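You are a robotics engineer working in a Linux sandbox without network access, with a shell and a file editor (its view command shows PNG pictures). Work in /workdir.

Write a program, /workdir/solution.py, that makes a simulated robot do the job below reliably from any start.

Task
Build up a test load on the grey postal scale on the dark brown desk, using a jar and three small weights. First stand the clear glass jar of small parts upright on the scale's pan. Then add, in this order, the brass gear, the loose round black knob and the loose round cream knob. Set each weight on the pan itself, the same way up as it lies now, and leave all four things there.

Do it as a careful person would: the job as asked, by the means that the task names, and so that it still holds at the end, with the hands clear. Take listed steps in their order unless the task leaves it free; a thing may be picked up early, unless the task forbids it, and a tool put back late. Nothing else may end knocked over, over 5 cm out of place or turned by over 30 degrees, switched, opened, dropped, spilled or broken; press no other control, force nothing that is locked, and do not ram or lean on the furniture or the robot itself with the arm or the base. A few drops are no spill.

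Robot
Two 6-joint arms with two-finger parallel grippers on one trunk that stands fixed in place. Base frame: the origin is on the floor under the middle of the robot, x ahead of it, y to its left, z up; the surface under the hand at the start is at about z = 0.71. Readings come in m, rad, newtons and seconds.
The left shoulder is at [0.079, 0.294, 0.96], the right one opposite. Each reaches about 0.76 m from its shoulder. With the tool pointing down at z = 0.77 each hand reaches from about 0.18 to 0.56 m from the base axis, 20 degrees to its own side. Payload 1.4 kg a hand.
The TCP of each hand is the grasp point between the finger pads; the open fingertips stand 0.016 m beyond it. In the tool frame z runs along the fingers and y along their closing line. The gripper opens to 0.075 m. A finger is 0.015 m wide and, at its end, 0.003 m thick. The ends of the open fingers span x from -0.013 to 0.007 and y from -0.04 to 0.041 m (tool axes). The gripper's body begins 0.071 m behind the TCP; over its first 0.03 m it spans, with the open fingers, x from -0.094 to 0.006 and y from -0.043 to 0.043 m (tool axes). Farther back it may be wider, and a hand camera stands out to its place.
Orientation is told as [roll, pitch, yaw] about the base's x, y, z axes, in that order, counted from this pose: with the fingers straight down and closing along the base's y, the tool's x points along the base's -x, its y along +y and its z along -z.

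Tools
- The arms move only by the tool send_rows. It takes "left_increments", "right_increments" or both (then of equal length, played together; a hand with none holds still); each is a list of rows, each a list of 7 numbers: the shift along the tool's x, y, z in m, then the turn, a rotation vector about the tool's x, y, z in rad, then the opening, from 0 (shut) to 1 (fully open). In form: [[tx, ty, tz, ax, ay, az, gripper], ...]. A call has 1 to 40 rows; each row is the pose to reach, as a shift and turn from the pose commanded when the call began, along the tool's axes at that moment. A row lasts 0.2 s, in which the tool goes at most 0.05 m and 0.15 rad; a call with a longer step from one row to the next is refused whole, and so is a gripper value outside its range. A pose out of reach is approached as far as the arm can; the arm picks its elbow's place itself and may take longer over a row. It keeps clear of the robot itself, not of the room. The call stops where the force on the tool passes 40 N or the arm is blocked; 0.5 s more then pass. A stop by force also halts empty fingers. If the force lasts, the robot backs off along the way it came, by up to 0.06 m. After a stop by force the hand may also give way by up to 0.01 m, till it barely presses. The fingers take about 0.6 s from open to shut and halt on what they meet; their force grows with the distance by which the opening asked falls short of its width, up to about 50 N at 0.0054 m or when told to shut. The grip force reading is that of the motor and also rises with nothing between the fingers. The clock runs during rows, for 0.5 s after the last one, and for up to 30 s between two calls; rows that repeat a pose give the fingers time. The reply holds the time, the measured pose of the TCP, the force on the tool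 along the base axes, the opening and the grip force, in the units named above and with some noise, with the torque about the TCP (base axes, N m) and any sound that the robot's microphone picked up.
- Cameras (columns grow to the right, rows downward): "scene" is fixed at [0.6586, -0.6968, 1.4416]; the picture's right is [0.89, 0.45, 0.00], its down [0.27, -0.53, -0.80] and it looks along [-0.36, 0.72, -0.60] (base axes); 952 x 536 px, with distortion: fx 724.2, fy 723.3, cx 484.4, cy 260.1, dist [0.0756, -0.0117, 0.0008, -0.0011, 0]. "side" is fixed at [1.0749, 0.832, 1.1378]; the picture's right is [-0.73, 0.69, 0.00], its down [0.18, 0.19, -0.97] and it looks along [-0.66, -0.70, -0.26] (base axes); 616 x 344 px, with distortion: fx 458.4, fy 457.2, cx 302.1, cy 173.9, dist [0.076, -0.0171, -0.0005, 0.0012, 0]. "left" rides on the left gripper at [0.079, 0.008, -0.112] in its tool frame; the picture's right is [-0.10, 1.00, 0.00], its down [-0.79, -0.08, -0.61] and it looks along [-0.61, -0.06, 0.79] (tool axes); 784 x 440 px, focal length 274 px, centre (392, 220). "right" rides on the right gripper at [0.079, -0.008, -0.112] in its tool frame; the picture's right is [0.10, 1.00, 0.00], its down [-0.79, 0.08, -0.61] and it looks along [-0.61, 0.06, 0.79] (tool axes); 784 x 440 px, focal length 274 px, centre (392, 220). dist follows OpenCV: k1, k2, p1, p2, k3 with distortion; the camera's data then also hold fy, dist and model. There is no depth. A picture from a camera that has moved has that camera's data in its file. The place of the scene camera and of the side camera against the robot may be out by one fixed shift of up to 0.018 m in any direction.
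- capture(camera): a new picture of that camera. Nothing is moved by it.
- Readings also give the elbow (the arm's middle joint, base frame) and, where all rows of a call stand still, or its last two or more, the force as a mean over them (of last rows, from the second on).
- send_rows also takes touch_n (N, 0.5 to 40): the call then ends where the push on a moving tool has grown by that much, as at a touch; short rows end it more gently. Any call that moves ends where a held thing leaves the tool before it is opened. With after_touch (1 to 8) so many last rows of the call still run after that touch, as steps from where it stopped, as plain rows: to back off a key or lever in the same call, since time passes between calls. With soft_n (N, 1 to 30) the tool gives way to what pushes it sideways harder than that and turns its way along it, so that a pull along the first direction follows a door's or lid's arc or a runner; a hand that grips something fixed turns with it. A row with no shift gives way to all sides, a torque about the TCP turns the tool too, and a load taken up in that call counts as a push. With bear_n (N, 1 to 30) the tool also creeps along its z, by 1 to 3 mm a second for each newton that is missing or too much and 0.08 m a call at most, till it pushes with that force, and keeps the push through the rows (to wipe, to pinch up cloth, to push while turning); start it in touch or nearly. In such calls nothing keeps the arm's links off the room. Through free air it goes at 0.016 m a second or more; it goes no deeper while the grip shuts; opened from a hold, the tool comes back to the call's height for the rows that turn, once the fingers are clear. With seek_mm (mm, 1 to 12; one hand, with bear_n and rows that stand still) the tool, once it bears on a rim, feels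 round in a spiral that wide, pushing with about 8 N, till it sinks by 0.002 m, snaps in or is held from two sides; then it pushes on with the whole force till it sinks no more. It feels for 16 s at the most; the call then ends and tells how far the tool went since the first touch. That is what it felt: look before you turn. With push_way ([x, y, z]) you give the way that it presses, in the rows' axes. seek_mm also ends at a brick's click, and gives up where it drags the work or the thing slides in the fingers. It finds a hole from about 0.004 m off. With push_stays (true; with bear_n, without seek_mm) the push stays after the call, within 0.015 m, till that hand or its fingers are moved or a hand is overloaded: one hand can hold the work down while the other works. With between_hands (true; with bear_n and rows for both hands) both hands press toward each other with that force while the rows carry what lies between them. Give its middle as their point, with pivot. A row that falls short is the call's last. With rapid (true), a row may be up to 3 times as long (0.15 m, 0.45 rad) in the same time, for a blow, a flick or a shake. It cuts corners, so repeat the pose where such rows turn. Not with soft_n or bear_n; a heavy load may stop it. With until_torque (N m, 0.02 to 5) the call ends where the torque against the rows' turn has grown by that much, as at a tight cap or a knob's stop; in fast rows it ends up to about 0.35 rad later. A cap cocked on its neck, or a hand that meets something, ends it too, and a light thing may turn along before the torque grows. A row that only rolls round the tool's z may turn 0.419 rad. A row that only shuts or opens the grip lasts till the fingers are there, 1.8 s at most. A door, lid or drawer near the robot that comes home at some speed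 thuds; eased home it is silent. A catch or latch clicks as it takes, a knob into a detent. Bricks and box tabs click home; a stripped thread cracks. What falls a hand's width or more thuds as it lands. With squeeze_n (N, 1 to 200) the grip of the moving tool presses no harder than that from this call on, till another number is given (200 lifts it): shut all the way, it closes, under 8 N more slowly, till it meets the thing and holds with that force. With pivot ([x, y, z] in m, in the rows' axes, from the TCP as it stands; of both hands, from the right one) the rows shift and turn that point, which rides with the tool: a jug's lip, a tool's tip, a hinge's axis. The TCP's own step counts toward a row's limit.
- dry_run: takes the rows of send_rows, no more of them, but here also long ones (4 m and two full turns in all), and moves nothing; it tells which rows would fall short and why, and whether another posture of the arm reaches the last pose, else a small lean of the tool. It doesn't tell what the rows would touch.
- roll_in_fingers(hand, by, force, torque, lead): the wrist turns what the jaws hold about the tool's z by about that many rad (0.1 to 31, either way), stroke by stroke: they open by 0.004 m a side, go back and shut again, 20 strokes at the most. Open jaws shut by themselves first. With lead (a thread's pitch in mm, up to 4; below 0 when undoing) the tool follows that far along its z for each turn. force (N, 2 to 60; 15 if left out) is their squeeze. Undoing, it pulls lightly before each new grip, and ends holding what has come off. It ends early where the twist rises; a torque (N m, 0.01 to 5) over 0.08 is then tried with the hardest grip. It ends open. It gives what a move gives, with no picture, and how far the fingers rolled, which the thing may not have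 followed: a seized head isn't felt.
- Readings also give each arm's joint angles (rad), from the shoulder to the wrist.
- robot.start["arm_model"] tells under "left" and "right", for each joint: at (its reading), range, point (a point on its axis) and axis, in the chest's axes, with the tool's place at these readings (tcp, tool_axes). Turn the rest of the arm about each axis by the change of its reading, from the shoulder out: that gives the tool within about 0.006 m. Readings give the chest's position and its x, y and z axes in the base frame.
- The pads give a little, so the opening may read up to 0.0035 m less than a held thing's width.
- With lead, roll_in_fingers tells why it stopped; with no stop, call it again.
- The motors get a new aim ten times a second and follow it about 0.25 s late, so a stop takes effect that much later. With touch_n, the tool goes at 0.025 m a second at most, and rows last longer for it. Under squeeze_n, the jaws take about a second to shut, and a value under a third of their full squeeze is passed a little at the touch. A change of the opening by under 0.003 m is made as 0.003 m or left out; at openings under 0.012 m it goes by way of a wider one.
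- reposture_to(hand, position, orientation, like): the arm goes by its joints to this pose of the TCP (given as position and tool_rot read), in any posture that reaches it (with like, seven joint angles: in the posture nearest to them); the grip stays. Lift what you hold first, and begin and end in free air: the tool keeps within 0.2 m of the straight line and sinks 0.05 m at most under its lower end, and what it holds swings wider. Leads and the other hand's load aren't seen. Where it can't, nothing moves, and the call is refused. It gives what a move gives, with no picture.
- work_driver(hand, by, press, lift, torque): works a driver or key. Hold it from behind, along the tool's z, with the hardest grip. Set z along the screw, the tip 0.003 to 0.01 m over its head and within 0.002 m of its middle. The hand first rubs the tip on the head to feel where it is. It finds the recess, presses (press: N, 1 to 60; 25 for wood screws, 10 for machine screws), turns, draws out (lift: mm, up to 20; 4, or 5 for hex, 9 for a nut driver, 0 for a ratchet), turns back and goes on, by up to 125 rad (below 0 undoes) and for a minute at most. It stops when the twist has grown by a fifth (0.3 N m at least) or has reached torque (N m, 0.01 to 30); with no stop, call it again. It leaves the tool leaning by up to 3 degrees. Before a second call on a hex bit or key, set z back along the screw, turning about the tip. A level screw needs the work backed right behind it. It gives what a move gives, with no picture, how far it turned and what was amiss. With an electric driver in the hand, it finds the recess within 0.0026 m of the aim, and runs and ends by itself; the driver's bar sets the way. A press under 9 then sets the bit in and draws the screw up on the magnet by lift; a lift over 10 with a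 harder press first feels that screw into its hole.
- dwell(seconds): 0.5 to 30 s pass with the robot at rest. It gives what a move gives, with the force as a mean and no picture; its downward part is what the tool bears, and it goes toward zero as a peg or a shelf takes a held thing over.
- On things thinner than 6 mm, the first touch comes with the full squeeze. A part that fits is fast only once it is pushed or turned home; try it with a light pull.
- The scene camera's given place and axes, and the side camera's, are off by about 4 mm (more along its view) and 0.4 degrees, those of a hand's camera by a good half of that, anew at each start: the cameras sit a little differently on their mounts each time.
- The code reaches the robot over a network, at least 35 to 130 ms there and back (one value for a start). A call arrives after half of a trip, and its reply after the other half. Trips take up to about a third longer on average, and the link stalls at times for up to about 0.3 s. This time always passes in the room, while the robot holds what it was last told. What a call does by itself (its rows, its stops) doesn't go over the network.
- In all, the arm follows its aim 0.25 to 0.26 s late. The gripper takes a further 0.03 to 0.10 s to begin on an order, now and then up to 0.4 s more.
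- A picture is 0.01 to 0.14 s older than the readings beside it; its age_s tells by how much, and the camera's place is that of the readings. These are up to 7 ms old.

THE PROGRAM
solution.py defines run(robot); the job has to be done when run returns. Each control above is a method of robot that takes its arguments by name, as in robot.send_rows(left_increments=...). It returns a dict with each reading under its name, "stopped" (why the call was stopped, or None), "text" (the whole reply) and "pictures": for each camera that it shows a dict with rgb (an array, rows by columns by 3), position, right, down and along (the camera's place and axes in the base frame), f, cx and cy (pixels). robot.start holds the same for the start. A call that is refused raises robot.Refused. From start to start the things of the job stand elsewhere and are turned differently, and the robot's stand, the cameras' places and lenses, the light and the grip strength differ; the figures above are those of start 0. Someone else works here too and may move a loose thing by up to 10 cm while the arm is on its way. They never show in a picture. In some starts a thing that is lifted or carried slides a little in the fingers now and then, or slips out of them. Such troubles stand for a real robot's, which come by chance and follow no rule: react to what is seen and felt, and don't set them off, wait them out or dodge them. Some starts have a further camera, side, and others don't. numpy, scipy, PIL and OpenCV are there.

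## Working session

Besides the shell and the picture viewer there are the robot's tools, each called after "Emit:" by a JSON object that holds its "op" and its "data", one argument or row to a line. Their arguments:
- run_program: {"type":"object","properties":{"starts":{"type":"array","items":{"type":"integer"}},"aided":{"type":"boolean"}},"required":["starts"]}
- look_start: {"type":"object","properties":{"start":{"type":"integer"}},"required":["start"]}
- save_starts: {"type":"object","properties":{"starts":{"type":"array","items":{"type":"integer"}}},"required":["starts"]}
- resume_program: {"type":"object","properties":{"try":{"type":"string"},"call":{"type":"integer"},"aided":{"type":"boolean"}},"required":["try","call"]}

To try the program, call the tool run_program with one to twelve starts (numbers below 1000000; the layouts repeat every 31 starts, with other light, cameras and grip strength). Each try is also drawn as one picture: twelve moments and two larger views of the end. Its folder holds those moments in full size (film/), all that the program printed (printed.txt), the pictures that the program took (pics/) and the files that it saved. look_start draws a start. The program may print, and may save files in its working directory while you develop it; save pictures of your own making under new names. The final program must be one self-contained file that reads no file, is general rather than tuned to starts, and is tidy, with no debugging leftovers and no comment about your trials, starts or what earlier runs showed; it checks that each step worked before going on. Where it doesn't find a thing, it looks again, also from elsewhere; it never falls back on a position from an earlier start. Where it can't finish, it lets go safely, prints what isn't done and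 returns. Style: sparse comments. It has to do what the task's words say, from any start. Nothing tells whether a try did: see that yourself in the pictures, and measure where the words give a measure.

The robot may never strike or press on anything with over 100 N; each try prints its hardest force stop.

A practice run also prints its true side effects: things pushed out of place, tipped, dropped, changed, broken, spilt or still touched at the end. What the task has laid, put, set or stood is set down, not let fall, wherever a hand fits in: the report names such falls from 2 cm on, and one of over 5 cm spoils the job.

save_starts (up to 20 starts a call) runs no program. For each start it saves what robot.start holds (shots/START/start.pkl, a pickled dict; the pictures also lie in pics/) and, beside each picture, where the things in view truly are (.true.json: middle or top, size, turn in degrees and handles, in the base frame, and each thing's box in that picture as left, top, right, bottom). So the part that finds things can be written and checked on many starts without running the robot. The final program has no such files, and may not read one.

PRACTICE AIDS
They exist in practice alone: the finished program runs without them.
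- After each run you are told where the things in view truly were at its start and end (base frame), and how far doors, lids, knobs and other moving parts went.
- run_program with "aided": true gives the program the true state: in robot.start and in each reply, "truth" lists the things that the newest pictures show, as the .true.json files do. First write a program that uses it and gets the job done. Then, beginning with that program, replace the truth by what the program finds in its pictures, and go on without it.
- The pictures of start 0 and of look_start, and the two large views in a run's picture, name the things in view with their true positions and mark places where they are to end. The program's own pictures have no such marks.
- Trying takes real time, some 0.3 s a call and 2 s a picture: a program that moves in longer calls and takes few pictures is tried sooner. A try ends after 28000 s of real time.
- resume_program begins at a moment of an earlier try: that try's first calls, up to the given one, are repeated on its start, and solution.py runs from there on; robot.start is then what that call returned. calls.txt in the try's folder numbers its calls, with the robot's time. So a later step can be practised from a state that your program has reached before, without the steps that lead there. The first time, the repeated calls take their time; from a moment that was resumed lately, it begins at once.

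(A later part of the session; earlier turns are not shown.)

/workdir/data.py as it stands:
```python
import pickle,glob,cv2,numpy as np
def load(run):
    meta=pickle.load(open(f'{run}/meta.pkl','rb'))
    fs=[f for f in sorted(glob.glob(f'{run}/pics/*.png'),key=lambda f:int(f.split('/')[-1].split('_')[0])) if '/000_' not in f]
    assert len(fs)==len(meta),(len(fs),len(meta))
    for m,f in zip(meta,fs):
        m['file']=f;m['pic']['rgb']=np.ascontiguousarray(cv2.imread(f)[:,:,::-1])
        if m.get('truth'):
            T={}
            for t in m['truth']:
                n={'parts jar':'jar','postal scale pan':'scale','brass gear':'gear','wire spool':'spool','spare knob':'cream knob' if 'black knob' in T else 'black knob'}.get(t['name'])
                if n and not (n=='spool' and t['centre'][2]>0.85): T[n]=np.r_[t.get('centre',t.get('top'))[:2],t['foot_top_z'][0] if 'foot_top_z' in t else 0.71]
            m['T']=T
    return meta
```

```bash
cd /workdir && cat src/c_world.py src/d_arm.py
```

```text
# ---------------------------------------------------------------- where things are

def probes(name):
    """Points within a thing, on its top and just outside its outline; x points away from the camera."""
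    if name == "scale":
        return (frame(0.07, -0.11, 0.06, 0.025, 3), frame(0.05, -0.04, 0.04, PAN_HEIGHT, 2),
                frame(0.108, -0.147, 0.1, 0.02, 6))
    foot, head = PARTS[name][0], PARTS[name][0 if name == "gear" else -1]
    low, high, height = foot[:, 0].max() + 0.005, head[:, 0].max() + 0.005, head[:, 2].max()
    a = np.linspace(-np.pi / 2, np.pi / 2, 9)
    return (np.vstack([part[::3] * 0.7 + part.mean(0) * 0.3 for part in PARTS[name]]),
            drum((0.6 * head[:, 0].max(), height), count=10),
            np.vstack([np.c_[-low * np.cos(a), low * np.sin(a), np.full(9, -0.002)],
                       np.c_[high * np.cos(a), high * np.sin(a), np.full(9, height + 0.003)],
                       [[0, -low, height / 2], [0, low, height / 2]]]))


def likeness(name, inner, top, outer):
    """How well the colours at each trial place suit the thing (0 to 1); each argument is (maps, shown)."""
    def mean(values, shown=outer[1]):
        return (values * shown).sum(1) / np.maximum(shown.sum(1), 1)

    wood, brass, wire, light = (mean(inner[0][..., k], inner[1]) for k in range(4))
    wood = np.maximum(wood, mean(top[0][..., 0], top[1]))
    top_light, top_tint = (mean(top[0][..., k], top[1] & (top[0][..., 0] < 0.1)) for k in (3, 4))
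    wood_around, brass_around, _, light_around, tint_around, scale_around = np.moveaxis(outer[0], -1, 0)
    lighter, warmer = top_light[:, None] - light_around, top_tint[:, None] - tint_around
    against_scale = {"scale": 0.0, "black knob": ramp(-lighter, 0.0, 0.5), "jar": ramp(-lighter, -0.3, 0.3),
                     "cream knob": ramp(np.maximum(lighter, 0) + 2 * warmer, 0.05, 0.3)}.get(name, 1.0)
    apart = mean(np.maximum(wood_around, scale_around * against_scale))
    if name == "gear":
        score = ramp(brass - mean(brass_around), 0.0, 0.7) * ramp(apart, 0.3, 0.75)
    elif name == "spool":
        score = ramp(wire, 0.0, 0.15) * (apart - wood)
    else:
        score = apart - wood - brass - 3 * wire
    if name == "black knob":
        score *= ramp(mean(lighter), 0.3, 0.05)
    elif name == "cream knob":
        score *= ramp(mean(lighter + 0.8 * scale_around), 0.15, 0.4)
    elif name == "jar":
        score *= ramp(light - top_light, -0.1, 0.15)
    shown = np.min([group[1].mean(1) for group in (inner, top, outer)], 0)
    return score * ramp(shown, 0.3, 0.7)


class World:
    """A Kalman filter over the things' places and over the errors of each arm's readings.

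    An arm's states are the turn and shift of its tool and the shift of its camera on the tool;
    a thing's states are its position and yaw.
    """

    def __init__(self):
        self.slot, size = {}, 0
        for name in ("left", "right", *PARTS):
            count = 4 if name in PARTS else 9
            self.slot[name], size = np.arange(size, size + count), size + count
        self.state, self.spread = np.zeros(size), np.eye(size)
        for side in ("left", "right"):
            self.spread[self.slot[side], self.slot[side]] = np.repeat([0.05, 0.008, 0.0025], 3) ** 2
        self.known = set()

    def position(self, name):
        return self.state[self.slot[name][:3]].copy()

    def pan_axes(self):
        return turn(UP * self.state[self.slot["scale"][3]])

    def from_pan(self, local):
        return self.position("scale") + self.pan_axes() @ np.r_[local[:2], PAN_HEIGHT]

    def pan_margin(self, points):
        """How far points lie within the pan's edges."""
        return (PAN_HALF - abs((points - self.position("scale")) @ self.pan_axes())[..., :2]).min(-1)

    def support(self, points):
        return DESK + PAN_HEIGHT * ((self.pan_margin(points) > 0) & ("scale" in self.known))

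    def true_pose(self, side, position, rotation, state=None):
        errors = (self.state if state is None else state)[self.slot[side]]
        return position + errors[3:6], rotation @ turn(errors[:3])

    def read_pose(self, side, position, rotation):
        errors = self.state[self.slot[side]]
        return position - errors[3:6], rotation @ turn(-errors[:3])

    def in_camera(self, view, name, points, state=None):
        """Points of a thing, of the tool ("tool") or of the room (None) in the camera's axes."""
        state = self.state if state is None else state
        if name in PARTS:
            pose = state[self.slot[name]]
            points = points @ turn(UP * pose[3]).T + pose[:3]
        if name != "tool":
            position, rotation = self.true_pose(view.side, view.position, view.rotation, state)
            points = (points - position) @ rotation
        return (points - view.mount - state[self.slot[view.side][6:]]) @ view.mount_axes

    def jacobian(self, function, view, name, state):
        value = function(state)
        slopes = np.zeros((len(value), len(state)))
        for i in np.r_[self.slot[view.side], self.slot.get(name, [])].astype(int):
            nudged = state.copy()
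            nudged[i] += 1e-5
            slopes[:, i] = (function(nudged) - value) / 1e-5
        return value, slopes

    def unknown(self, name, pose):
        """The filter's belief with a thing's place forgotten, apart from what it stands on."""
        state, spread, slot = self.state.copy(), self.spread.copy(), self.slot[name]
        state[slot] = pose
        spread[slot], spread[:, slot] = 0, 0
        spread[slot, slot] = np.array([0.05, 0.05, 0.0005, 0.3]) ** 2
        return state, spread

    def solve(self, view, name, match, belief, state, tolerance):
        """Join a belief with matched outline points. Also gives the misfit at each point, in pixels."""
        points, normals, pixels, clear = match
        mean, spread = belief
        information = np.linalg.inv(spread)

        def misfit(trial):
            return ((view.pixels(self.in_camera(view, name, points, trial)) - pixels) * normals).sum(1)

        depth = self.in_camera(view, name, points, state)[:, 2]
        variance = (0.7 ** 2 + (0.0003 * view.focal / np.maximum(depth, 0.01)) ** 2) * max(len(points) / 6, 1)
        for _ in range(4):
            error, slopes = self.jacobian(misfit, view, name, state)
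            weight = clear / (1 + (error / tolerance) ** 2) ** 2 / variance
            total = information + slopes.T @ (slopes * weight[:, None])
            state = state - np.linalg.solve(total, slopes.T @ (weight * error) + information @ (state - mean))
        return state, np.linalg.inv(total), misfit(state)

    def match(self, view, name, parts, state, reach, against_wood=False):
        """Outline points of a shape with their normals, the edge pixels found for them and how clear those are."""
        seen = [self.in_camera(view, name, part, state) for part in parts]
        points, normals = view.outline(parts, seen)
        if len(points) < 8:
            return None
        ownership = 1 - view.maps[..., 0] if against_wood else view.ownership(seen)
        pixels = view.pixels(self.in_camera(view, name, points, state))
        return (points, normals, *view.edges(pixels, normals, ownership, reach))

    def fit(self, view, name, parts, belief, reaches):
        """Pull a shape's outline onto the picture's edges. Gives the quality, new belief and match."""
        state = belief[0]
        for step, reach in enumerate(reaches):
            matches = [self.match(view, name, parts, state, reach, name == "scale")]
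            if name in ("scale", "jar") and step >= len(reaches) - 2:
                matches.append(self.match(view, name, parts[-1:], state, reach))
            if matches[0] is None:
                return 0.0, belief, None
            match = [np.concatenate(column) for column in zip(*filter(None, matches))]
            state, spread, error = self.solve(view, name, match, belief, state, 1.0 + 0.8 * reach)
        slack = 1.0 + 0.0007 * view.focal / self.in_camera(view, name, match[0], state)[:, 2].clip(0.01)
        return np.mean(match[3] * np.exp(-0.5 * (error / slack) ** 2)), (state, spread), match

    def sweep(self, view, name, low, high, yaws):
        """The best few standing places of a thing within a rectangle, by colour: (score, pose)."""
        step = {"scale": 0.012, "jar": 0.005, "spool": 0.006}.get(name, 0.003)
        grid = np.stack(np.meshgrid(np.arange(low[0], high[0], step), np.arange(low[1], high[1], step), DESK),
                        -1).reshape(-1, 3)
        if name != "scale":
            grid[:, 2] = self.support(grid)
        middle = view.pixels(self.in_camera(view, None, grid + UP * PARTS[name][-1][:, 2].mean()))
        bare = view.read(cv2.erode(view.maps[..., 0], np.ones((9, 9))), middle) > 0.3
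        places = grid[view.shows(middle) & ~bare]
        if not len(places):
            return []
        if name == "scale":
            places, yaws = np.repeat(places, len(yaws), 0), np.tile(yaws, len(places))
        else:
            away = places - view.position - view.rotation @ view.mount
            yaws = np.arctan2(away[:, 1], away[:, 0])
        samples = []
        for points in probes(name):
            turned = (points[:, 0] + 1j * points[:, 1]) * np.exp(1j * yaws)[:, None]
            points = np.dstack([turned.real, turned.imag, np.broadcast_to(points[:, 2], turned.shape)])
            pixels = view.pixels(self.in_camera(view, None, points + places[:, None]))
            samples.append((view.read(view.maps, pixels), view.shows(pixels)))
        scores, best = likeness(name, *samples), []
        while len(best) < (3 if name == "scale" else 5) and scores.max() > 0.3:
            i = scores.argmax()
            near = np.linalg.norm(places - places[i], axis=1) < 6 * step
            best.append((scores[i], np.r_[places[near & (scores > scores[i] - 0.03)].mean(0), yaws[i]]))
            scores[near] = 0
        return best

    def fit_thing(self, view, name, belief):
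        size = RADIUS.get(name, 0.07) * view.focal / self.in_camera(view, name, np.zeros(3), belief[0])[2]
        reaches = [int(np.clip(size * share, 2, 25)) for share in (0.35, 0.25, 0.15, 0.1, 0.05)]
        return self.fit(view, name, PARTS[name], belief, reaches)

    def search(self, view, name, radius=None):
        """The best fit of a thing near its last place or, with no radius, anywhere: (merit, belief, match)."""
        last = self.state[self.slot[name]]
        if radius == 0:
            return self.fit_thing(view, name, self.unknown(name, last))
        low, high = (last[:2] - radius, last[:2] + radius) if radius else DESK_AREA
        yaws = last[3] + np.arange(-2, 3) * 2 * radius if radius else np.arange(36) * np.pi / 18
        best = (0.0, None, None)
        for score, pose in self.sweep(view, name, low, high, yaws):
            if score < best[0]:
                break
            for quarter in range(4 if name == "scale" and not radius else 1):
                trial = pose + [0, 0, 0, quarter * np.pi / 2]
                trial[:3] += (turn(UP * trial[3]) - turn(UP * pose[3])) @ -SCALE_MIDDLE
                quality, belief, match = self.fit_thing(view, name, self.unknown(name, trial))
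                if quality * score > best[0]:
                    best = (quality * score, belief, match)
        return best

    def begin(self, view, play, load):
        """Allow for the arm's new posture, find the camera's seat by the fingers and mask the hand."""
        slot = self.slot[view.side][:6]
        self.spread[np.ix_(slot, slot)] += play
        if not load:
            tips = [part for side in (-1, 1) for part in finger(side, view.opening, FINGER_CUTS[:4])]
            quality, belief, _ = self.fit(view, "tool", tips, (self.state, self.spread), (10, 6, 3))
            if quality > 0.4:
                self.state, self.spread = belief
        for parts, grow in ((gripper_parts(view.opening), 3), (load, 8)):
            view.hidden |= view.mask([self.in_camera(view, "tool", part) for part in parts], grow)

    def joined(self, view, name, fitted, match):
        """The belief after one more sighting of a thing in its place; None if the fit disagrees with that."""
        prior, yaw = self.state.copy(), self.slot[name][3]
        if name != "scale":
            prior[yaw] = fitted[yaw]
        state, spread, _ = self.solve(view, name, match, (prior, self.spread), fitted, 4.0)
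        change = state - prior
        apart = np.subtract(*(view.pixels(self.in_camera(view, name, match[0], s)) for s in (state, fitted)))
        if change @ np.linalg.solve(self.spread, change) < 25 and np.linalg.norm(apart, axis=1).mean() < 4:
            return state, spread
        return None

    def exposure(self, view, name, state=None):
        """The share of a thing that the picture holds, and whether that is a plain view from above."""
        share = np.mean(view.shows(view.pixels(self.in_camera(view, name, np.vstack(PARTS[name]), state))))
        foot, above = self.in_camera(view, name, np.array([0 * UP, UP]), state)
        steepness = (foot - above) @ foot / np.linalg.norm(foot)
        return share, share > 0.7 and steepness > (0.5 if name == "scale" else 0.33)

    def locate(self, view, name):
        """Look for a thing where it was, then ever farther off. Only a plain view can give it a new place."""
        sure = 0.6 if name == "scale" else 0.68
        tries = [(None, sure)]
        if name in self.known:
            share, plain = self.exposure(view, name)
            tries = [(0, 0.62), (0.035, 0.5)] * int(share > 0.3) + [(0.14, sure if plain else 0.8)]
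        for radius, least in tries:
            merit, belief, match = self.search(view, name, radius)
            if merit < least:
                continue
            joined = name in self.known and self.joined(view, name, belief[0], match)
            if joined or (merit > (0.8 if radius == 0 else sure) and self.exposure(view, name, belief[0])[1]):
                self.state, self.spread = joined or belief
                self.known.add(name)
                return True
        return False

    def observe(self, view, names):
        """Update the scale and the named things from a picture. Gives those that it shows."""
        seen = {"scale"} if self.locate(view, "scale") else set()
        if "scale" in self.known:
            view.maps[..., 5] = view.mask([self.in_camera(view, "scale", part) for part in PARTS["scale"]], 2) > 0
        return seen | {name for name in names if self.locate(view, name)}


# ---------------------------------------------------------------- arms

class Arm:
    """One arm. Every move is counted from the last reading, which takes out the sag of the soft joints."""

    def __init__(self, robot, side):
        self.robot, self.side = robot, side
        model = robot.start["arm_model"][side]
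        self.model_angles, self.axes = np.array(model["at"]), np.array(model["axis"])
        self.pivots = np.array(model["point"]) + robot.start["chest position"]
        self.read(robot.start)
        self.grip, self.viewed_at = self.opening, self.angles

    def read(self, reply):
        self.position = np.array(reply[self.side + "_position"])
        self.rotation = Rotation.from_euler("xyz", reply[self.side + "_tool_rot"]).as_matrix() @ FINGERS_DOWN
        self.angles = np.array(reply[self.side + "_joint angles"])
        self.opening = reply[self.side + "_gripper_width"]

    def rows(self, poses, step, swing):
        rows, position, rotation = [], self.position, self.rotation
        grip = float(np.clip(self.grip / FULL_OPEN, 0, 1))
        for goal, goal_rotation in poses:
            shift, twist = goal - position, turn_of(rotation.T @ goal_rotation)
            count = int(max(np.linalg.norm(shift) / step, np.linalg.norm(twist) / swing)) + 1
            for share in np.arange(1, count + 1) / count:
                rows.append(np.r_[(position + share * shift - self.position) @ self.rotation,
                                  turn_of(self.rotation.T @ rotation @ turn(share * twist)), grip].tolist())
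            position, rotation = goal, goal_rotation
        return rows

    def send(self, rows, **options):
        reply = self.robot.send_rows(**{self.side + "_increments": rows}, **options)
        self.read(reply)
        return reply["stopped"]

    def follow(self, poses, step=0.035, **options):
        """Go through the poses in one call. Gives why it was stopped, or None."""
        rows = self.rows(poses, step, 0.12)
        return self.send(rows[:40], **options)

    def set_grip(self, opening, **options):
        self.grip = opening
        return self.send([[0.0] * 6 + [opening / FULL_OPEN]] * 3, **options)

    def reaches(self, poses):
        reply = self.robot.dry_run(**{self.side + "_increments": self.rows(poses, 1.0, 3.0)})
        return "every row is in reach" in reply["text"]

    def heading(self, point):
        return np.arctan2(point[1] - self.pivots[0, 1], point[0] - self.pivots[0, 0])

    def strain(self, position, rotation):
        """A cost for a pose that stretches the arm or brings the camera near the trunk."""
        wrist = position + rotation @ WRIST - self.pivots[0]
        stretch = np.hypot(np.hypot(*wrist[:2]) - 0.02, wrist[2] + self.pivots[0, 2] - self.pivots[1, 2])
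        camera = position + rotation @ CAMERA
        return (max(stretch - 0.465, 0) / 0.03) ** 2 + (max(0.215 - camera[0], 0) / 0.025) ** 2

    def play(self):
        """The uncertainty that the joints' play has added to the tool's pose since the last picture."""
        rotation, shift, columns = np.eye(3), np.zeros(3), []
        for axis, pivot, angle in zip(self.axes, self.pivots, self.angles - self.model_angles):
            lever = self.position - rotation @ pivot - shift
            columns.append(np.r_[self.rotation.T @ rotation @ axis, np.cross(rotation @ axis, lever)])
            joint = turn(axis * angle)
            rotation, shift = rotation @ joint, shift + rotation @ (pivot - joint @ pivot)
        moved, self.viewed_at = abs(self.angles - self.viewed_at).max(), self.angles
        effects = np.array(columns).T * (JOINT_PLAY + min(0.05 * moved, 0.012))
        return effects @ effects.T
```

```bash
cd /workdir && cat src/e_plan.py src/f_job.py src/z_dev.py
```

```text
# ---------------------------------------------------------------- planning

def hand_points(opening):
    """Points over the underside of the fingers, the gripper's body and its camera, in tool axes."""
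    camera = np.array(list(itertools.product((-0.025, 0.025), repeat=3))) + CAMERA
    return np.unique(np.vstack([(part[:, None] + part).reshape(-1, 3) / 2
                                for part in gripper_parts(opening) + [camera]]).round(3), axis=0)


def load_parts(load):
    """The bounds of a held thing, in tool axes."""
    rim = [(RADIUS[load.name], z) for z in (0.0, 0.007 if load.name == "gear" else HEIGHT[load.name])]
    return [load.foot + part @ attitude(0, load.tilt) for part in (*PARTS[load.name], drum(*rim))]


def grasp_position(name, foot, rotation):
    """Where the TCP is when the fingers hold a thing that stands at foot."""
    position = foot - rotation @ PINCH
    position[2] = foot[2] + GRIPS[name].tips - (rotation @ TIP_CORNER)[2]
    return position


def obstacles(world, points, without):
    """For each thing in the way: the points' level distances from it, and the height of its top."""
    local = (points - world.position("scale")) @ world.pan_axes() - SCALE_MIDDLE
    if "scale" not in without:
        yield (abs(local[..., :2]) - SCALE_HALF).max(-1), DESK + PAN_HEIGHT
    for name in world.known - {"scale", *without}:
        foot = world.position(name)
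        yield np.linalg.norm((points - foot)[..., :2], axis=-1) - RADIUS[name], foot[2] + HEIGHT[name]


def stance_cost(world, arm, name, foot, yaw, tilt, hand):
    """How awkward it is to have the open hand round a thing that stands at foot."""
    rotation = attitude(yaw, tilt)
    position = grasp_position(name, foot, rotation)
    points = position + hand @ rotation.T
    without = {name, "scale"} if foot[2] > DESK + PAN_HEIGHT / 2 else {name}
    room = min([np.maximum(gap, points[:, 2] - top).min() for gap, top in obstacles(world, points, without)],
               default=1.0)
    hutch = max(HUTCH_FRONT, world.position("scale")[0] + PAN_HALF[0] + 0.04) - points[:, 0].max()
    return (arm.strain(position + 0.04 * UP, rotation) + (max(0.022 - room, 0) / 0.011) ** 2
            + (max(0.02 - hutch, 0) / 0.03) ** 2 + 0.3 * (yaw - arm.heading(foot)) ** 2)


def free_spots(world, name):
    """Places on the pan that leave room for the other things, as (cost, place in the pan's axes), best first."""
    reach, middle = PAN_HALF - RADIUS[name] - 0.018, world.from_pan([0, 0])[:2]
    spots = np.stack(np.meshgrid(*np.linspace(-reach, reach, 9).T), -1).reshape(-1, 2)
    feet = np.array([world.from_pan(spot) for spot in spots])
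    costs = (np.linalg.norm(feet[:, :2] - middle - GRIPS[name].wish, axis=1) / (0.04 if name == "jar" else 0.1)) ** 2
    gaps = [gap for gap, _ in obstacles(world, feet, {name, "scale"})]
    gaps += [np.linalg.norm(feet[:, :2] - middle - GRIPS[later].wish, axis=1) - RADIUS[later]
             for later in ORDER[ORDER.index(name) + 1:]]
    for gap in gaps:
        costs += (np.maximum(0.024 + RADIUS[name] - gap, 0) / 0.008) ** 2
    return [(costs[i], spots[i]) for i in np.argsort(costs)[:30]]


def best_ending(world, arm, name, tilt):
    """The best way for an arm to set a thing on the pan at this tilt: (cost, yaw, spot)."""
    hand, endings = hand_points(GRIPS[name].opening), []
    for (cost, spot), swing in itertools.product(free_spots(world, name), (-0.6, -0.3, 0.0, 0.3, 0.6)):
        goal = world.from_pan(spot)
        yaw = arm.heading(goal) + swing
        endings.append((cost + stance_cost(world, arm, name, goal, yaw, tilt, hand), yaw, spot))
    return min(endings, key=lambda ending: ending[0])


def plans(world, arms, name):
    """Ways to take a thing and set it on the pan with one hand at one tilt, best first."""
    foot, hand, found = world.position(name), hand_points(GRIPS[name].opening), []
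    for arm, tilt in itertools.product(arms, TILTS):
        end_cost, end_yaw, spot = best_ending(world, arm, name, tilt)
        for yaw in arm.heading(foot) + np.linspace(-1.5, 1.5, 13):
            cost = end_cost + stance_cost(world, arm, name, foot, yaw, tilt, hand) + 3 * (tilt - 0.35) ** 2
            found.append(Plan(cost, arm, tilt, yaw, end_yaw, spot))
    return sorted(found, key=lambda plan: plan.cost)


def carry_path(world, arm, load, goal, yaw):
    """Poses up to above goal that keep the hand and its load low, yet clear of everything."""
    start, rotation = world.true_pose(arm.side, arm.position, arm.rotation)
    share = np.linspace(0, 1, 20)
    rotations = [attitude(a, load.tilt) for a in np.linspace(np.arctan2(-rotation[0, 1], rotation[1, 1]), yaw, 20)]
    points = np.vstack([hand_points(arm.opening), *load_parts(load)])
    offsets = np.array([points @ rotation.T for rotation in rotations])
    across = np.cross(UP, goal - start)
    paths = []
    for bow in (0.0, -0.04, 0.04, -0.08, 0.08, -0.12, 0.12):
        line = (start + np.outer(share, goal - start)
                + np.outer(np.sin(np.pi * share), across) * bow / max(np.linalg.norm(across), 0.1))
        floor = np.full(offsets.shape[:2], DESK)
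        for gap, top in obstacles(world, line[:, None] + offsets, {load.name}):
            floor = np.maximum(floor, top * (gap < CARRY_GAP))
        line[:, 2] = (floor + CARRY_GAP - offsets[..., 2]).max(1)
        along = np.r_[0, np.cumsum(np.linalg.norm(np.diff(line[:, :2], axis=0), axis=1))]
        line[:, 2] = (line[:, 2] - abs(along - along[:, None])).max(1)
        strain = max(arm.strain(*pose) for pose in zip(line, rotations))
        paths.append((line[:, 2].max() + line[:, 2].mean() + 0.2 * along[-1] + 0.05 * strain, line))
    return list(zip(min(paths, key=lambda path: path[0])[1], rotations))


# ---------------------------------------------------------------- the job

class Setback(Exception):
    """A step did not work out."""


class Job:
    def __init__(self, robot):
        self.robot, self.world = robot, World()
        self.arms = {side: Arm(robot, side) for side in ("left", "right")}
        self.held, self.placed = None, []

    def tool(self, arm):
        return self.world.true_pose(arm.side, arm.position, arm.rotation)

    def as_read(self, arm, poses):
        return [self.world.read_pose(arm.side, *pose) for pose in poses]

    def move(self, arm, *poses, **options):
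        stopped = arm.follow(self.as_read(arm, poses), **options)
        self.check_hold(arm)
        if stopped:
            raise Setback(f"the {arm.side} arm was stopped: {stopped}")

    def settle(self, arm, position, rotation, tolerance, step=0.02):
        for _ in range(4):
            if np.linalg.norm(self.tool(arm)[0] - position) < tolerance:
                break
            self.move(arm, (position, rotation), step=step)

    def rise(self, arm, height):
        position, rotation = self.tool(arm)
        if position[2] < height - 0.01:
            arm.follow(self.as_read(arm, [(np.r_[position[:2], height], rotation)]), step=0.02)

    def park(self, arm):
        position, rotation = self.tool(arm)
        home = np.r_[PARK_X, arm.pivots[0, 1], PARK_HEIGHT]
        if np.linalg.norm(position - home) > 0.04:
            self.rise(arm, CLEAR_HEIGHT)
            arm.follow([(home, attitude(0, 0.35))], step=0.045)

    def look(self, arm):
        picture = self.robot.capture(camera=arm.side)["pictures"][arm.side]
        view = View(arm.side, picture, arm.position, arm.rotation, arm.opening)
        self.world.begin(view, arm.play(), load_parts(self.held) if self.held else [])
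        return self.world.observe(view, [name for name in RADIUS if not (self.held and name == self.held.name)])

    def sees(self, arm, name):
        return name in self.look(arm) or name in self.look(arm)

    def survey(self, wanted, lookouts):
        """Look over the desk from one lookout after the other, till the wanted things are known."""
        for side, arm in self.arms.items():
            for position, yaw in lookouts[side]:
                if wanted <= self.world.known:
                    break
                arm.grip = 0.004
                arm.follow([(np.array(position), attitude(yaw, 0.33))], step=0.045)
                self.look(arm)
            self.park(arm)

    def find(self, name):
        for lookouts in (HIGH_LOOKOUTS, LOW_LOOKOUTS):
            self.survey({name, "scale"}, lookouts)
        if not {name, "scale"} <= self.world.known:
            raise Setback(f"the {name if 'scale' in self.world.known else 'scale'} was not found")

    def choose(self, name):
        for plan in plans(self.world, self.arms.values(), name)[:30]:
            poses = []
            for foot, yaw in ((self.world.position(name), plan.yaw), (self.world.from_pan(plan.spot), plan.end_yaw)):
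                rotation = attitude(yaw, plan.tilt)
                position = grasp_position(name, foot, rotation)
                poses += [(position + lift * UP, rotation) for lift in (0.06, -0.005, 0.05)]
            if plan.arm.reaches(self.as_read(plan.arm, poses)):
                return plan
        raise Setback(f"no arm reaches both the {name} and the pan")

    def line_up(self, plan, name, lift, tolerance):
        """Bring the open hand to lift above its grasp of a thing, guided by its camera."""
        arm, rotation = plan.arm, attitude(plan.yaw, plan.tilt)
        for _ in range(5):
            before = self.world.position(name)
            self.settle(arm, grasp_position(name, before, rotation) + lift * UP, rotation, 0.6 * tolerance)
            if not self.sees(arm, name):
                self.world.known.discard(name)
                raise Setback(f"the {name} is no longer where it was")
            foot = self.world.position(name)
            if np.linalg.norm(foot - before) > 0.015 + tolerance:
                raise Setback(f"the {name} has moved")
            if np.linalg.norm(grasp_position(name, foot, rotation) + lift * UP - self.tool(arm)[0]) < tolerance:
                return
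        raise Setback(f"the hand did not line up with the {name}")

    def check_hold(self, arm):
        if self.held and arm.opening < 0.4 * GRIPS[self.held.name].width:
            name, self.held = self.held.name, None
            self.world.known.discard(name)
            raise Setback(f"the {name} is not in the fingers")

    def pick(self, plan, name):
        arm, grip, rotation = plan.arm, GRIPS[name], attitude(plan.yaw, plan.tilt)
        over_top = HEIGHT[name] - grip.tips
        position = grasp_position(name, self.world.position(name), rotation)
        arm.grip = grip.opening
        self.move(arm, (np.r_[position[:2], CLEAR_HEIGHT], rotation), step=0.045)
        self.line_up(plan, name, over_top + 0.06, 0.02)
        self.line_up(plan, name, over_top + 0.015, 0.005)
        self.line_up(plan, name, 0.0, 0.004)
        arm.set_grip(0.0)
        position, rotation = self.tool(arm)
        foot = (self.world.position(name) - position) @ rotation
        self.held = Load(name, foot * [1, 0, 1], plan.tilt, (position, plan.yaw))
        self.check_hold(arm)
        self.move(arm, (position + (CARRY_GAP + 0.008) * UP, rotation), step=0.01)

    def carry(self, arm, goal, yaw):
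        self.move(arm, *carry_path(self.world, arm, self.held, goal, yaw), step=0.025)

    def deliver(self, arm):
        """Carry the load over a free spot of the pan, as the hand's camera sees it, and set it down."""
        for _ in range(3):
            _, yaw, spot = best_ending(self.world, arm, self.held.name, self.held.tilt)
            rotation, scale = attitude(yaw, self.held.tilt), self.world.position("scale")
            self.carry(arm, self.world.from_pan(spot) - rotation @ self.held.foot, yaw)
            for _ in range(6):
                if not self.sees(arm, "scale"):
                    self.world.known.discard("scale")
                    raise Setback("the scale is no longer where it was")
                if np.linalg.norm(self.world.position("scale") - scale) > 0.012:
                    break
                goal = self.world.from_pan(spot) - rotation @ self.held.foot
                way = self.tool(arm)[0] - goal
                if np.linalg.norm(way[:2]) < 0.005 and way[2] < 0.013:
                    return self.set_down(arm, goal[2])
                self.settle(arm, goal + 0.008 * UP, rotation, 0.003, step=0.006)
        raise Setback(f"the {self.held.name} did not line up with the pan")

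    def set_down(self, arm, height):
        """Lower the load till the hand is held up, at about that height of the TCP, and let go."""
        pressed = 0.0
        for _ in range(10):
            position, rotation = self.tool(arm)
            if position[2] < height - 0.012:
                break
            drop = max(position[2] - height, 0.004)
            stopped = arm.follow(self.as_read(arm, [(position - drop * UP, rotation)]), step=0.003, touch_n=12)
            self.check_hold(arm)
            now = self.tool(arm)[0][2]
            short = drop - (position[2] - now)
            pressed = pressed + short if short > 0.001 else 0.0
            if (position[2] - now < 0.0015 or stopped) and pressed > (0.003 if now < height + 0.002 else 0.009):
                return self.release(arm, min(pressed, 0.008))
        raise Setback(f"nothing was felt under the {self.held.name}")

    def release(self, arm, ease):
        """Take the pressure off by easing up, open the fingers and lift them clear."""
        position, rotation = self.tool(arm)
        name, foot = self.held.name, position + rotation @ self.held.foot
        self.move(arm, (position + ease * UP, rotation))
        arm.set_grip(GRIPS[name].opening)
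        self.held = None
        self.world.state, self.world.spread = self.world.unknown(name, np.r_[foot[:2], self.world.support(foot), 0])
        self.rise(arm, foot[2] + HEIGHT[name] + 0.05)

    def withdraw(self, arm):
        """Put back what the hand still holds, look from above and clear the desk."""
        if self.held:
            try:
                goal, yaw = self.held.origin
                self.carry(arm, goal, yaw)
                self.look(arm)
                self.set_down(arm, goal[2])
            except Setback:
                self.let_go(arm)
        self.rise(arm, CLEAR_HEIGHT)
        self.look(arm)
        self.park(arm)

    def let_go(self, arm):
        """Lower the load onto whatever is under it and open the fingers."""
        if self.held:
            position, rotation = self.tool(arm)
            position[2] = DESK - 0.005 - (rotation @ self.held.foot)[2]
            arm.follow(self.as_read(arm, [(position, rotation)]), step=0.005, touch_n=12)
            arm.set_grip(GRIPS[self.held.name].opening)
            self.world.known.discard(self.held.name)
            self.held = None

    def on_pan(self, name):
        return name in self.world.known and self.world.pan_margin(self.world.position(name)) > RADIUS[name] + 0.004

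    def transfer(self, name):
        self.find(name)
        plan = self.choose(name)
        try:
            self.pick(plan, name)
            self.look(plan.arm)
            self.deliver(plan.arm)
            if not self.sees(plan.arm, name):
                self.world.known.discard(name)
        finally:
            self.withdraw(plan.arm)
        self.find(name)
        self.placed.append(name)

    def build(self):
        for arm in self.arms.values():
            self.park(arm)
        self.survey({"all"}, HIGH_LOOKOUTS)
        for _ in range(14):
            self.placed = list(itertools.takewhile(self.on_pan, self.placed))
            if len(self.placed) == len(ORDER):
                return
            try:
                self.transfer(ORDER[len(self.placed)])
            except Setback as setback:
                print(setback)


def run(robot):
    Job(robot).build()


# ---- development logging
import pickle, time, traceback
np.set_printoptions(precision=4, suppress=True, linewidth=200)
_f = None; _meta = []; _last = {}; _notes = []
def _log(*a):
    print(*a, file=_f, flush=True)
def _truth(tr):
    T = {}
    for t in tr or []:
        n = {'parts jar': 'jar', 'postal scale pan': 'scale', 'brass gear': 'gear', 'wire spool': 'spool', 'spare knob': 'cream knob' if 'black knob' in T else 'black knob'}.get(t['name'])
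        if n and not (n == 'spool' and t['centre'][2] > 0.85): T[n] = np.r_[t.get('centre', t.get('top'))[:2], t['foot_top_z'] if 'foot_top_z' in t else (0.71, 0.751)]
    return T
class _Proxy:
    def __init__(s, r): s.r = r; s.start = r.start; s.Refused = r.Refused
    def __getattr__(s, k): return getattr(s.r, k)
    def capture(s, **k):
        o = s.r.capture(**k); _last['cap'] = o; return o
    def dry_run(s, **k):
        o = s.r.dry_run(**k); _log('   dry', o['text'][:150]); return o
    def send_rows(s, **k):
        o = s.r.send_rows(**k); side = 'left' if 'left_increments' in k else 'right'; rows = k[side + '_increments']
        _log('   t%.1f' % o['clock'], side[0], 'n%d' % len(rows), 'd', (np.array(rows[-1][:3]) * 1000).round(1), 'p', np.array(o[side + '_position']), 'F', o[side + '_force'], 'w', o[side + '_gripper_width'], o[side + '_grasp_force'],
             {a: b for a, b in k.items() if 'incr' not in a} or '', (o['stopped'] or '')[:110], {a: b for a, b in o.items() if not a.startswith(('left', 'right', 'chest', 'text', 'pictures', 'clock', 'stopped', 'truth'))} or '')
        return o
def _wrap(cls, name, show=lambda r: ''):
    f = getattr(cls, name)
    def g(s, *a, **k):
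        _log(name.upper(), *[x.side if isinstance(x, Arm) else '' if isinstance(x, (Plan, dict)) or getattr(x, 'ndim', 0) == 2 else x for x in a])
        try: r = f(s, *a, **k)
        except Setback as e:
            _log('  SETBACK in', name, e); raise
        if show(r): _log('  ->', show(r))
        return r
    setattr(cls, name, g)
for _n in ('transfer', 'line_up', 'carry', 'set_down', 'pick', 'right_up', 'release', 'withdraw', 'deliver', 'let_go'):
    if hasattr(Job, _n): _wrap(Job, _n)
_wrap(Job, 'choose', lambda p: p._replace(arm=p.arm.side))
_search = World.search
def _s(s, view, name, radius=None, *a, **k):
    r = _search(s, view, name, radius, *a, **k); _notes.append('%s/%s %.2f' % (name[:5], radius, r[0])); return r
World.search = _s
_look = Job.look
def _l(s, arm, *a, **k):
    W = s.world; before = (W.state.copy(), W.spread.copy(), set(W.known)); _notes.clear(); t = time.process_time(); q0 = arm.viewed_at; held = s.held; load = load_parts(held) if held else []
    r = _look(s, arm, *a, **k)
    o = _last['cap']; pic = dict(o['pictures'][arm.side]); del pic['rgb']; T = _truth(o.get('truth'))
    _meta.append(dict(side=arm.side, pic=pic, p=arm.position, R=arm.rotation, w=arm.opening, q=arm.angles, q0=q0, truth=o.get('truth'), before=before, state=W.state.copy(), known=set(W.known), seen=r, held=held and tuple(held), load=load, notes=list(_notes), tag=''))
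    _log(' LOOK %d' % (len(_meta) - 1), '%.1fs' % (time.process_time() - t), ', '.join(_notes), '| err', np.degrees(W.state[W.slot[arm.side][:3]]).round(1), (W.state[W.slot[arm.side][3:6]] * 1000).round(1))
    if T: _log('      est-true', *['%s%s' % (n[:2], ((W.position(n) - T[n][:3]) * 1000).round(0).astype(int)) for n in PARTS if n in T and n in W.known and not (held and n == held[0])],
               *(['HELD', T[held[0]], (s.tool(arm)[0] + s.tool(arm)[1] @ held[1] - T[held[0]][:3]) * 1000] if held and held[0] in T else []))
    return r
Job.look = _l
_run = run
def run(robot):
    global _f
    _f = open('log.txt', 'w')
    try: _run(_Proxy(robot))
    except Exception:
        _log(traceback.format_exc()); print(traceback.format_exc()[-600:])
    pickle.dump(_meta, open('meta.pkl', 'wb'))
```

```bash
cd /workdir && cat lg.sh rp.py held.py t_plan.py m.py; ls runs; cat runs/009_start10/printed.txt; ls runs/009_start10
```

```text
#!/bin/sh
# lg.sh run firstlook lastlook
awk -v a="$2" -v b="$3" '/^ LOOK/{n=$2} n>=a && n<=b' runs/$(echo $1 | sed 's/s/_start/')/log.txt | grep -v "dry every" | sed 's/np.float64//g; s/| err.*//; s/\/0.14 0.[0-5][0-9]/-/g; s/[a-z]*-,* //g; s/\(\.[0-9][0-9][0-9][0-9]\)[0-9]*/\1/g; s/  */ /g' | cut -c1-${4:-190}
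"""replay single looks: rp.py run idx... -> overlays in v/a.jpg"""
import glob,sys,pickle
exec(''.join(open(f).read() for f in sorted(glob.glob('src/[a-f]_*.py'))))
from data import load
np.set_printoptions(precision=3,suppress=True,linewidth=200)
notes=[];_s=World.search
def s_(s,view,name,radius=None,*a,**k):
    r=_s(s,view,name,radius,*a,**k);notes.append((name,radius,r));return r
World.search=s_
def replay(m,start):
    class R:pass
    r=R();r.start=start;A=Arm(r,m['side']);A.position,A.rotation,A.angles,A.viewed_at=m['p'],m['R'],m['q'],m['q0']
    W=World();n=len(m['before'][0]);W.state[:n],W.spread[:n,:n],W.known=m['before'][0].copy(),m['before'][1].copy(),set(m['before'][2]);notes.clear()
    v=View(m['side'],m['pic'],m['p'],m['R'],m['w']);W.begin(v,A.play(),m['load'])
    seen=W.observe(v,[n for n in RADIUS if not(m['held'] and n==m['held'][0])])
    return W,v,seen
START=pickle.load(open('shots/0/start.pkl','rb'))
def find(run): return glob.glob(f'runs/{run.replace("s","_start")}')[0]
if __name__=='__main__':
    ims=[];cache={}
    for a in sys.argv[1:]:
        if 's' in a: M=load(find(a));tag=a;continue
        m=M[int(a)];W,v,seen=replay(m,START)
        print(tag,a,', '.join('%s/%s %.2f'%(n[:5],r,x[0]) for n,r,x in notes))
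        k=1.2;im=cv2.resize(m['pic']['rgb'][:,:,::-1],None,fx=k,fy=k,interpolation=cv2.INTER_CUBIC)
        cv2.drawContours(im,[(c*k).astype(int) for c in cv2.findContours(v.hidden,0,1)[0]],-1,(255,255,0),1)
        for n in PARTS:
            c=[x for nn,r,x in notes if nn==n and x[2] is not None]
            if not c:continue
            q,b,match=c[-1] if n in seen else c[0]
            for u,e,cl in zip(v.pixels(W.in_camera(v,n,match[0],b[0])),match[2],match[3]):
                cv2.circle(im,tuple(((u+.5)*k).astype(int)),1,(0,255,0) if n in seen else (0,255,255),-1);cv2.circle(im,tuple(((e+.5)*k).astype(int)),0,(255-int(255*cl),0,int(255*cl)),-1)
        cv2.putText(im,tag+' '+a,(3,15),0,0.5,(0,255,255),1);ims.append(im)
    if len(ims)%2:ims.append(ims[0]*0)
    cv2.imwrite('v/a.jpg',np.vstack([np.hstack(ims[i:i+2]) for i in range(0,len(ims),2)]),[cv2.IMWRITE_JPEG_QUALITY,92])
import sys,pickle,numpy as np,glob
from scipy.spatial.transform import Rotation as Rot
np.set_printoptions(precision=1,suppress=True,linewidth=220)
N={'jar':0,'gear':2,'black knob':3,'cream knob':4}
for run in sorted(sum([glob.glob('runs/%s_*'%a) for a in sys.argv[1:]],[])):
    M=pickle.load(open(run+'/meta.pkl','rb'));o=[]
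    for i,m in enumerate(M):
        if not m['held'] or not m['truth']:continue
        t=m['truth'][N[m['held'][0]]];e=m['state'][:9] if m['side']=='left' else m['state'][9:18]
        g=m['state'][18:21]-np.r_[m['truth'][1]['top'][:2],0.71]
        R=m['R']@Rot.from_rotvec(e[:3]).as_matrix();c=m['p']+e[3:6]+R@m['held'][1]+[0,0,t['size'][2]/2]
        o.append('%s%d(%d,%d,%d)t%d'%(m['held'][0][0],i,*np.round((np.array(t['centre'])-c+g)*1000),t['tilt']))
    print(run[5:],' '.join(o))
import glob,pickle,json,time
exec(''.join(open(f).read() for f in sorted(glob.glob('src/[a-f]_*.py'))))
np.set_printoptions(precision=3,suppress=True)
class R: pass
for s in range(20):
    r=R();r.start=pickle.load(open(f'shots/{s}/start.pkl','rb'));J=Job(r);W=J.world
    th=json.load(open(f'shots/{s}/pics/000_left.true.json'))['things']
    for t,n in list(zip(th,('jar','scale','gear','black knob','cream knob')))+[(t,'spool') for t in th if t['name']=='wire spool']:
        W.state[W.slot[n]]=[*t.get('centre',t.get('top'))[:2],DESK,0];W.known.add(n)
    o=[]
    for n in ORDER:
        t=time.time();p=plans(W,J.arms.values(),n)[0]
        R0=attitude(p.yaw,p.tilt);R1=attitude(p.end_yaw,p.tilt);a=grasp_position(n,W.position(n),R0);b=grasp_position(n,W.from_pan(p.spot),R1)
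        J.held=n,(W.position(n)-a)@R0,attitude(0,p.tilt).T
        path=carry_path(W,p,n,a,p.yaw,b,np.vstack([hand_points(0.03)]+J.load_parts()))
        o.append('%.1f %s t%.2f y%+.1f%+.1f %3d,%3d h%d'%(p.cost,p.arm.side[0],p.tilt,p.yaw-p.arm.heading(W.position(n)),p.end_yaw-p.arm.heading(W.from_pan(p.spot)),*p.spot*1000,1000*(max(x[2] for x,_ in path)-a[2])))
        W.state[W.slot[n][:3]]=W.from_pan(p.spot)
    print('%2d'%s,' | '.join(o),'%.1fs'%(time.time()-t))
import sys,cv2,numpy as np
n=int(sys.argv[1]);W=int(sys.argv[2]);ims=[]
for f in sys.argv[3:]:
    im=cv2.resize(cv2.imread(f),(W,W*9//16),interpolation=cv2.INTER_AREA);cv2.putText(im,f[-40:],(5,15),0,0.45,(0,255,255),1);ims.append(im)
while len(ims)%n: ims.append(ims[0]*0)
cv2.imwrite('v/a.jpg',np.vstack([np.hstack(ims[i:i+n]) for i in range(0,len(ims),n)]))
002_start0
003_start0
004_start0
004_start1
004_start2
004_start3
004_start4
004_start5
004_start6
004_start7
004_start8
004_start9
005_start0
006_start1
007_start1
007_start2
008_start0
008_start3
008_start4
008_start5
008_start6
008_start7
009_start10
009_start11
009_start12
009_start5
009_start8
009_start9
the jar is no longer where it was
the cream knob is no longer where it was
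calls.txt
film
film.png
log.txt
meta.pkl
pics
printed.txt
solution.py
```

```bash
cd /workdir && cut -c1-230 runs/009_start10/log.txt | head -60
```

```text
   t1.8 l n6 d [  4.5 232.3 -10.4] p [0.2592 0.3022 1.0011] F [1.8, -2.1, 3.3] w 0.0751 0.1   
   t3.0 r n3 d [ 68.2 -81.3   4.8] p [ 0.2572 -0.2979  1.0001] F [0.8, 1.4, 3.1] w 0.0751 0.1   
   t4.9 l n7 d [  -0.9 -302.2   -0.6] p [ 0.2591 -0.0019  1.0014] F [-4.6, 7.7, -4.7] w 0.0046 0.2   
 LOOK 0 1.4s scale/None 0.94, jar/None 0.94, gear/None 0.99, black/None 0.82, cream/None 0.99, spool/None 0.87 | err [-1.2  1.3  0.1] [ 0.8  1.  -2.7]
      est-true sc[ 0 -3  0] ja[ 4 -2  0] ge[-2 -5  0] bl[ 2 -6  0] cr[ 5 -8  0] sp[ 7 -4  0]
   t7.9 l n5 d [ 55.4 193.  -20.9] p [0.2637 0.1992 1.0054] F [2.1, -2.7, 1.6] w 0.0046 0.0   
 LOOK 1 0.3s scale/0 0.97, jar/0 0.99, gear/0 0.98, black/0 0.99, cream/0 0.98, spool/0 0.99 | err [0.  1.5 1.3] [-0.6 -3.4 -0.9]
      est-true sc[-1 -6  0] ja[-2 -6  0] ge[ 0 -7  0] bl[ 0 -7  0] cr[-1 -7  0] sp[-3 -8  0]
   t9.4 l n3 d [32.9 95.6 -4.5] p [0.2595 0.3004 0.9983] F [2.7, -1.6, 2.5] w 0.0046 0.0   
   t10.8 r n4 d [ -2.2 147.9   0.2] p [ 0.2588 -0.151   1.0003] F [-2.9, -3.2, -3.6] w 0.0041 0.0   
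 LOOK 2 0.4s scale/0 0.98, jar/0 0.97, gear/0 0.98, black/0 0.99, cream/0.14 0.31, spool/0 0.99 | err [ 0.1  1.3 -2.6] [-2.5 -5.  -1.6]
      est-true sc[ 2 -2  0] ja[-1 -3  0] ge[ 3 -3  0] bl[ 2 -1  0] cr[ 0 -2  0] sp[-2 -3  0]
   t13.0 r n6 d [  47.2 -243.8  -18. ] p [ 0.2595 -0.4029  1.0006] F [-2.8, 3.4, -4.5] w 0.0041 0.0   
 LOOK 3 0.3s scale/0 0.97, jar/0 0.97, gear/0 0.95, black/0 0.98, cream/0 0.99, spool/0 0.99 | err [-1.6  0.6 -2.2] [-0.5  1.2 -1. ]
      est-true sc[ 2 -2  0] ja[ 0 -3  0] ge[ 3 -3  0] bl[ 2 -1  0] cr[ 1 -1  0] sp[-1 -3  0]
   t14.4 r n3 d [  0.  103.1  -0.3] p [ 0.2635 -0.298   1.0032] F [3.5, -1.3, 2.5] w 0.0041 0.2   
TRANSFER jar
CHOOSE jar
   dry every row is in reach
  -> Plan(cost=np.float64(0.34983148353286886), arm='right', tilt=0.34, yaw=np.float64(0.187050840650263), end_yaw=np.float64(0.5285092187147706), spot=array([ 0.043 , -0.0335]))
PICK  jar
   t16.7 r n7 d [-186.9   77.9  178.7] p [ 0.5042 -0.2211  0.9005] F [-8.4, -2.2, -1.4] w 0.0745 0.0   
LINE_UP  jar 0.118 0.02
   t17.5 r n1 d [ 7.7  3.9 10.6] p [ 0.4994 -0.2169  0.8906] F [1.6, 0.7, 1.7] w 0.0745 0.1   
 LOOK 4 0.3s scale/0 0.97, jar/0 0.94, gear/0.14 0.41, black/0.14 0.09, cream/0.14 0.00, spool/0.14 0.00 | err [-1.4  1.2 -2.9] [ 0.7 -5.  -2.9]
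      est-true sc[ 1 -1  0] ja[ 1 -1  0] ge[ 2 -2  0] bl[ 1 -1  0] cr[ 1 -1  0] sp[ 0 -2  0]
LINE_UP  jar 0.07300000000000001 0.005
   t19.0 r n3 d [14.9  7.4 43.3] p [ 0.4991 -0.2119  0.8475] F [-3.6, -1.1, 0.6] w 0.0745 0.0   
   t19.8 r n1 d [0.5 1.7 2.8] p [ 0.4979 -0.2103  0.8429] F [-3.7, -1.1, 1.6] w 0.0745 0.1   
 LOOK 5 0.5s scale/0 0.96, jar/0 0.13, jar/0.035 0.00, jar/0.14 0.18, gear/0.14 0.19, black/0.14 0.10, cream/0.14 0.00, spool/0.14 0.00 | err [-1.4  1.3 -2.8] [ 1.3 -5.3 -3.4]
      est-true sc[ 1 -1  0] ja[96 28  0] ge[ 1 -2  0] bl[ 1 -1  0] cr[ 1 -1  0] sp[ 0 -2  0]
 LOOK 6 0.5s scale/0 0.95, jar/0 0.13, jar/0.035 0.00, jar/0.14 0.18, gear/0.14 0.18, black/0.14 0.09, cream/0.14 0.00, spool/0.14 0.00 | err [-1.5  1.5 -2.8] [ 1.7 -5.3 -4. ]
      est-true sc[ 1 -1  0] ja[96 28  0] ge[ 1 -2  0] bl[ 1 -1  0] cr[ 1 -1  0] sp[ 0 -2  0]
  SETBACK in line_up the jar is no longer where it was
  SETBACK in pick the jar is no longer where it was
WITHDRAW right
   t22.2 r n4 d [-21.3  -0.3 -57.3] p [ 0.4942 -0.2101  0.8898] F [-0.9, -1.3, -3.2] w 0.0745 0.1   
 LOOK 7 0.5s scale/0 0.98, jar/None 0.31, gear/0 0.89, black/0.14 0.11, cream/0.14 0.00, spool/0.14 0.00 | err [-1.9  1.8 -2.8] [ 2.5 -6.3 -5.5]
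      est-true sc[ 0 -1  0] ge[ 0 -2  0] bl[ 1 -1  0] cr[ 1 -2  0] sp[ 1 -2  0]
   t23.5 r n1 d [ -5.1  -0.1 -14.9] p [ 0.4943 -0.2113  0.9065] F [-5.5, -1.5, -1.9] w 0.0745 0.0   
   t25.2 r n6 d [ 200.3  -57.1 -167.6] p [ 0.2596 -0.294   1.0062] F [1.6, 1.4, 1.3] w 0.0745 0.1   
  SETBACK in transfer the jar is no longer where it was
TRANSFER jar
   t27.2 l n7 d [  -3.  -300.4   -1.6] p [0.2562 0.0007 1.    ] F [-2.6, 6.0, -4.5] w 0.0046 0.0   
 LOOK 8 0.3s scale/0 0.97, jar/None 0.86, gear/0 0.98, black/0 0.99, cream/0 0.99, spool/0 0.81 | err [-1.   1.4  1.2] [ 1.1  6.6 -3.3]
      est-true sc[ 0 -1  0] ja[0 0 0] ge[ 1 -2  0] bl[ 1 -1  0] cr[ 1 -2  0] sp[ 0 -2  0]
   t29.5 l n7 d [ 80.  286.7 -33.8] p [0.2643 0.2991 1.0052] F [0.8, -0.7, 0.8] w 0.0046 0.0   
CHOOSE jar
   dry every row is in reach
  -> Plan(cost=np.float64(0.3510232708881131), arm='right', tilt=0.34, yaw=np.float64(0.16440194256478374), end_yaw=np.float64(0.5326548233213877), spot=array([ 0.043 , -0.0335]))
PICK  jar
   t31.4 r n5 d [-95.5  57.4 145.4] p [ 0.3962 -0.2407  0.9018] F [-5.5, -2.6, -0.9] w 0.0745 0.0   
LINE_UP  jar 0.118 0.02
 LOOK 9 0.5s scale/0 0.97, jar/0 0.93, gear/0 0.92, black/0.14 0.27, cream/0.14 0.22, spool/0 0.97 | err [-1.1  1.4 -2.9] [ 0.1 -4.  -0.9]
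      est-true sc[0 0 0] ja[ 1 -1  0] ge[ 0 -1  0] bl[ 1 -1  0] cr[ 1 -1  0] sp[ 1 -1  0]
LINE_UP  jar 0.07300000000000001 0.005
   t33.1 r n3 d [13.5  0.7 58. ] p [ 0.4099 -0.238   0.8468] F [0.0, -1.3, 1.5] w 0.0745 0.1   
   t33.9 r n1 d [ 6.9 -1.1  1.6] p [ 0.4036 -0.2393  0.8411] F [1.3, 1.7, 0.8] w 0.0745 0.1   
 LOOK 10 0.6s scale/0 0.97, jar/0 0.93, gear/0 0.67, black/0.14 0.29, cream/0.14 0.22, spool/0 0.99 | err [-0.9  1.3 -3.1] [-0.  -2.  -0.7]
      est-true sc[0 0 0] ja[ 1 -1  0] ge[ 0 -1  0] bl[ 1 -1  0] cr[ 1 -1  0] sp[ 1 -1  0]
```

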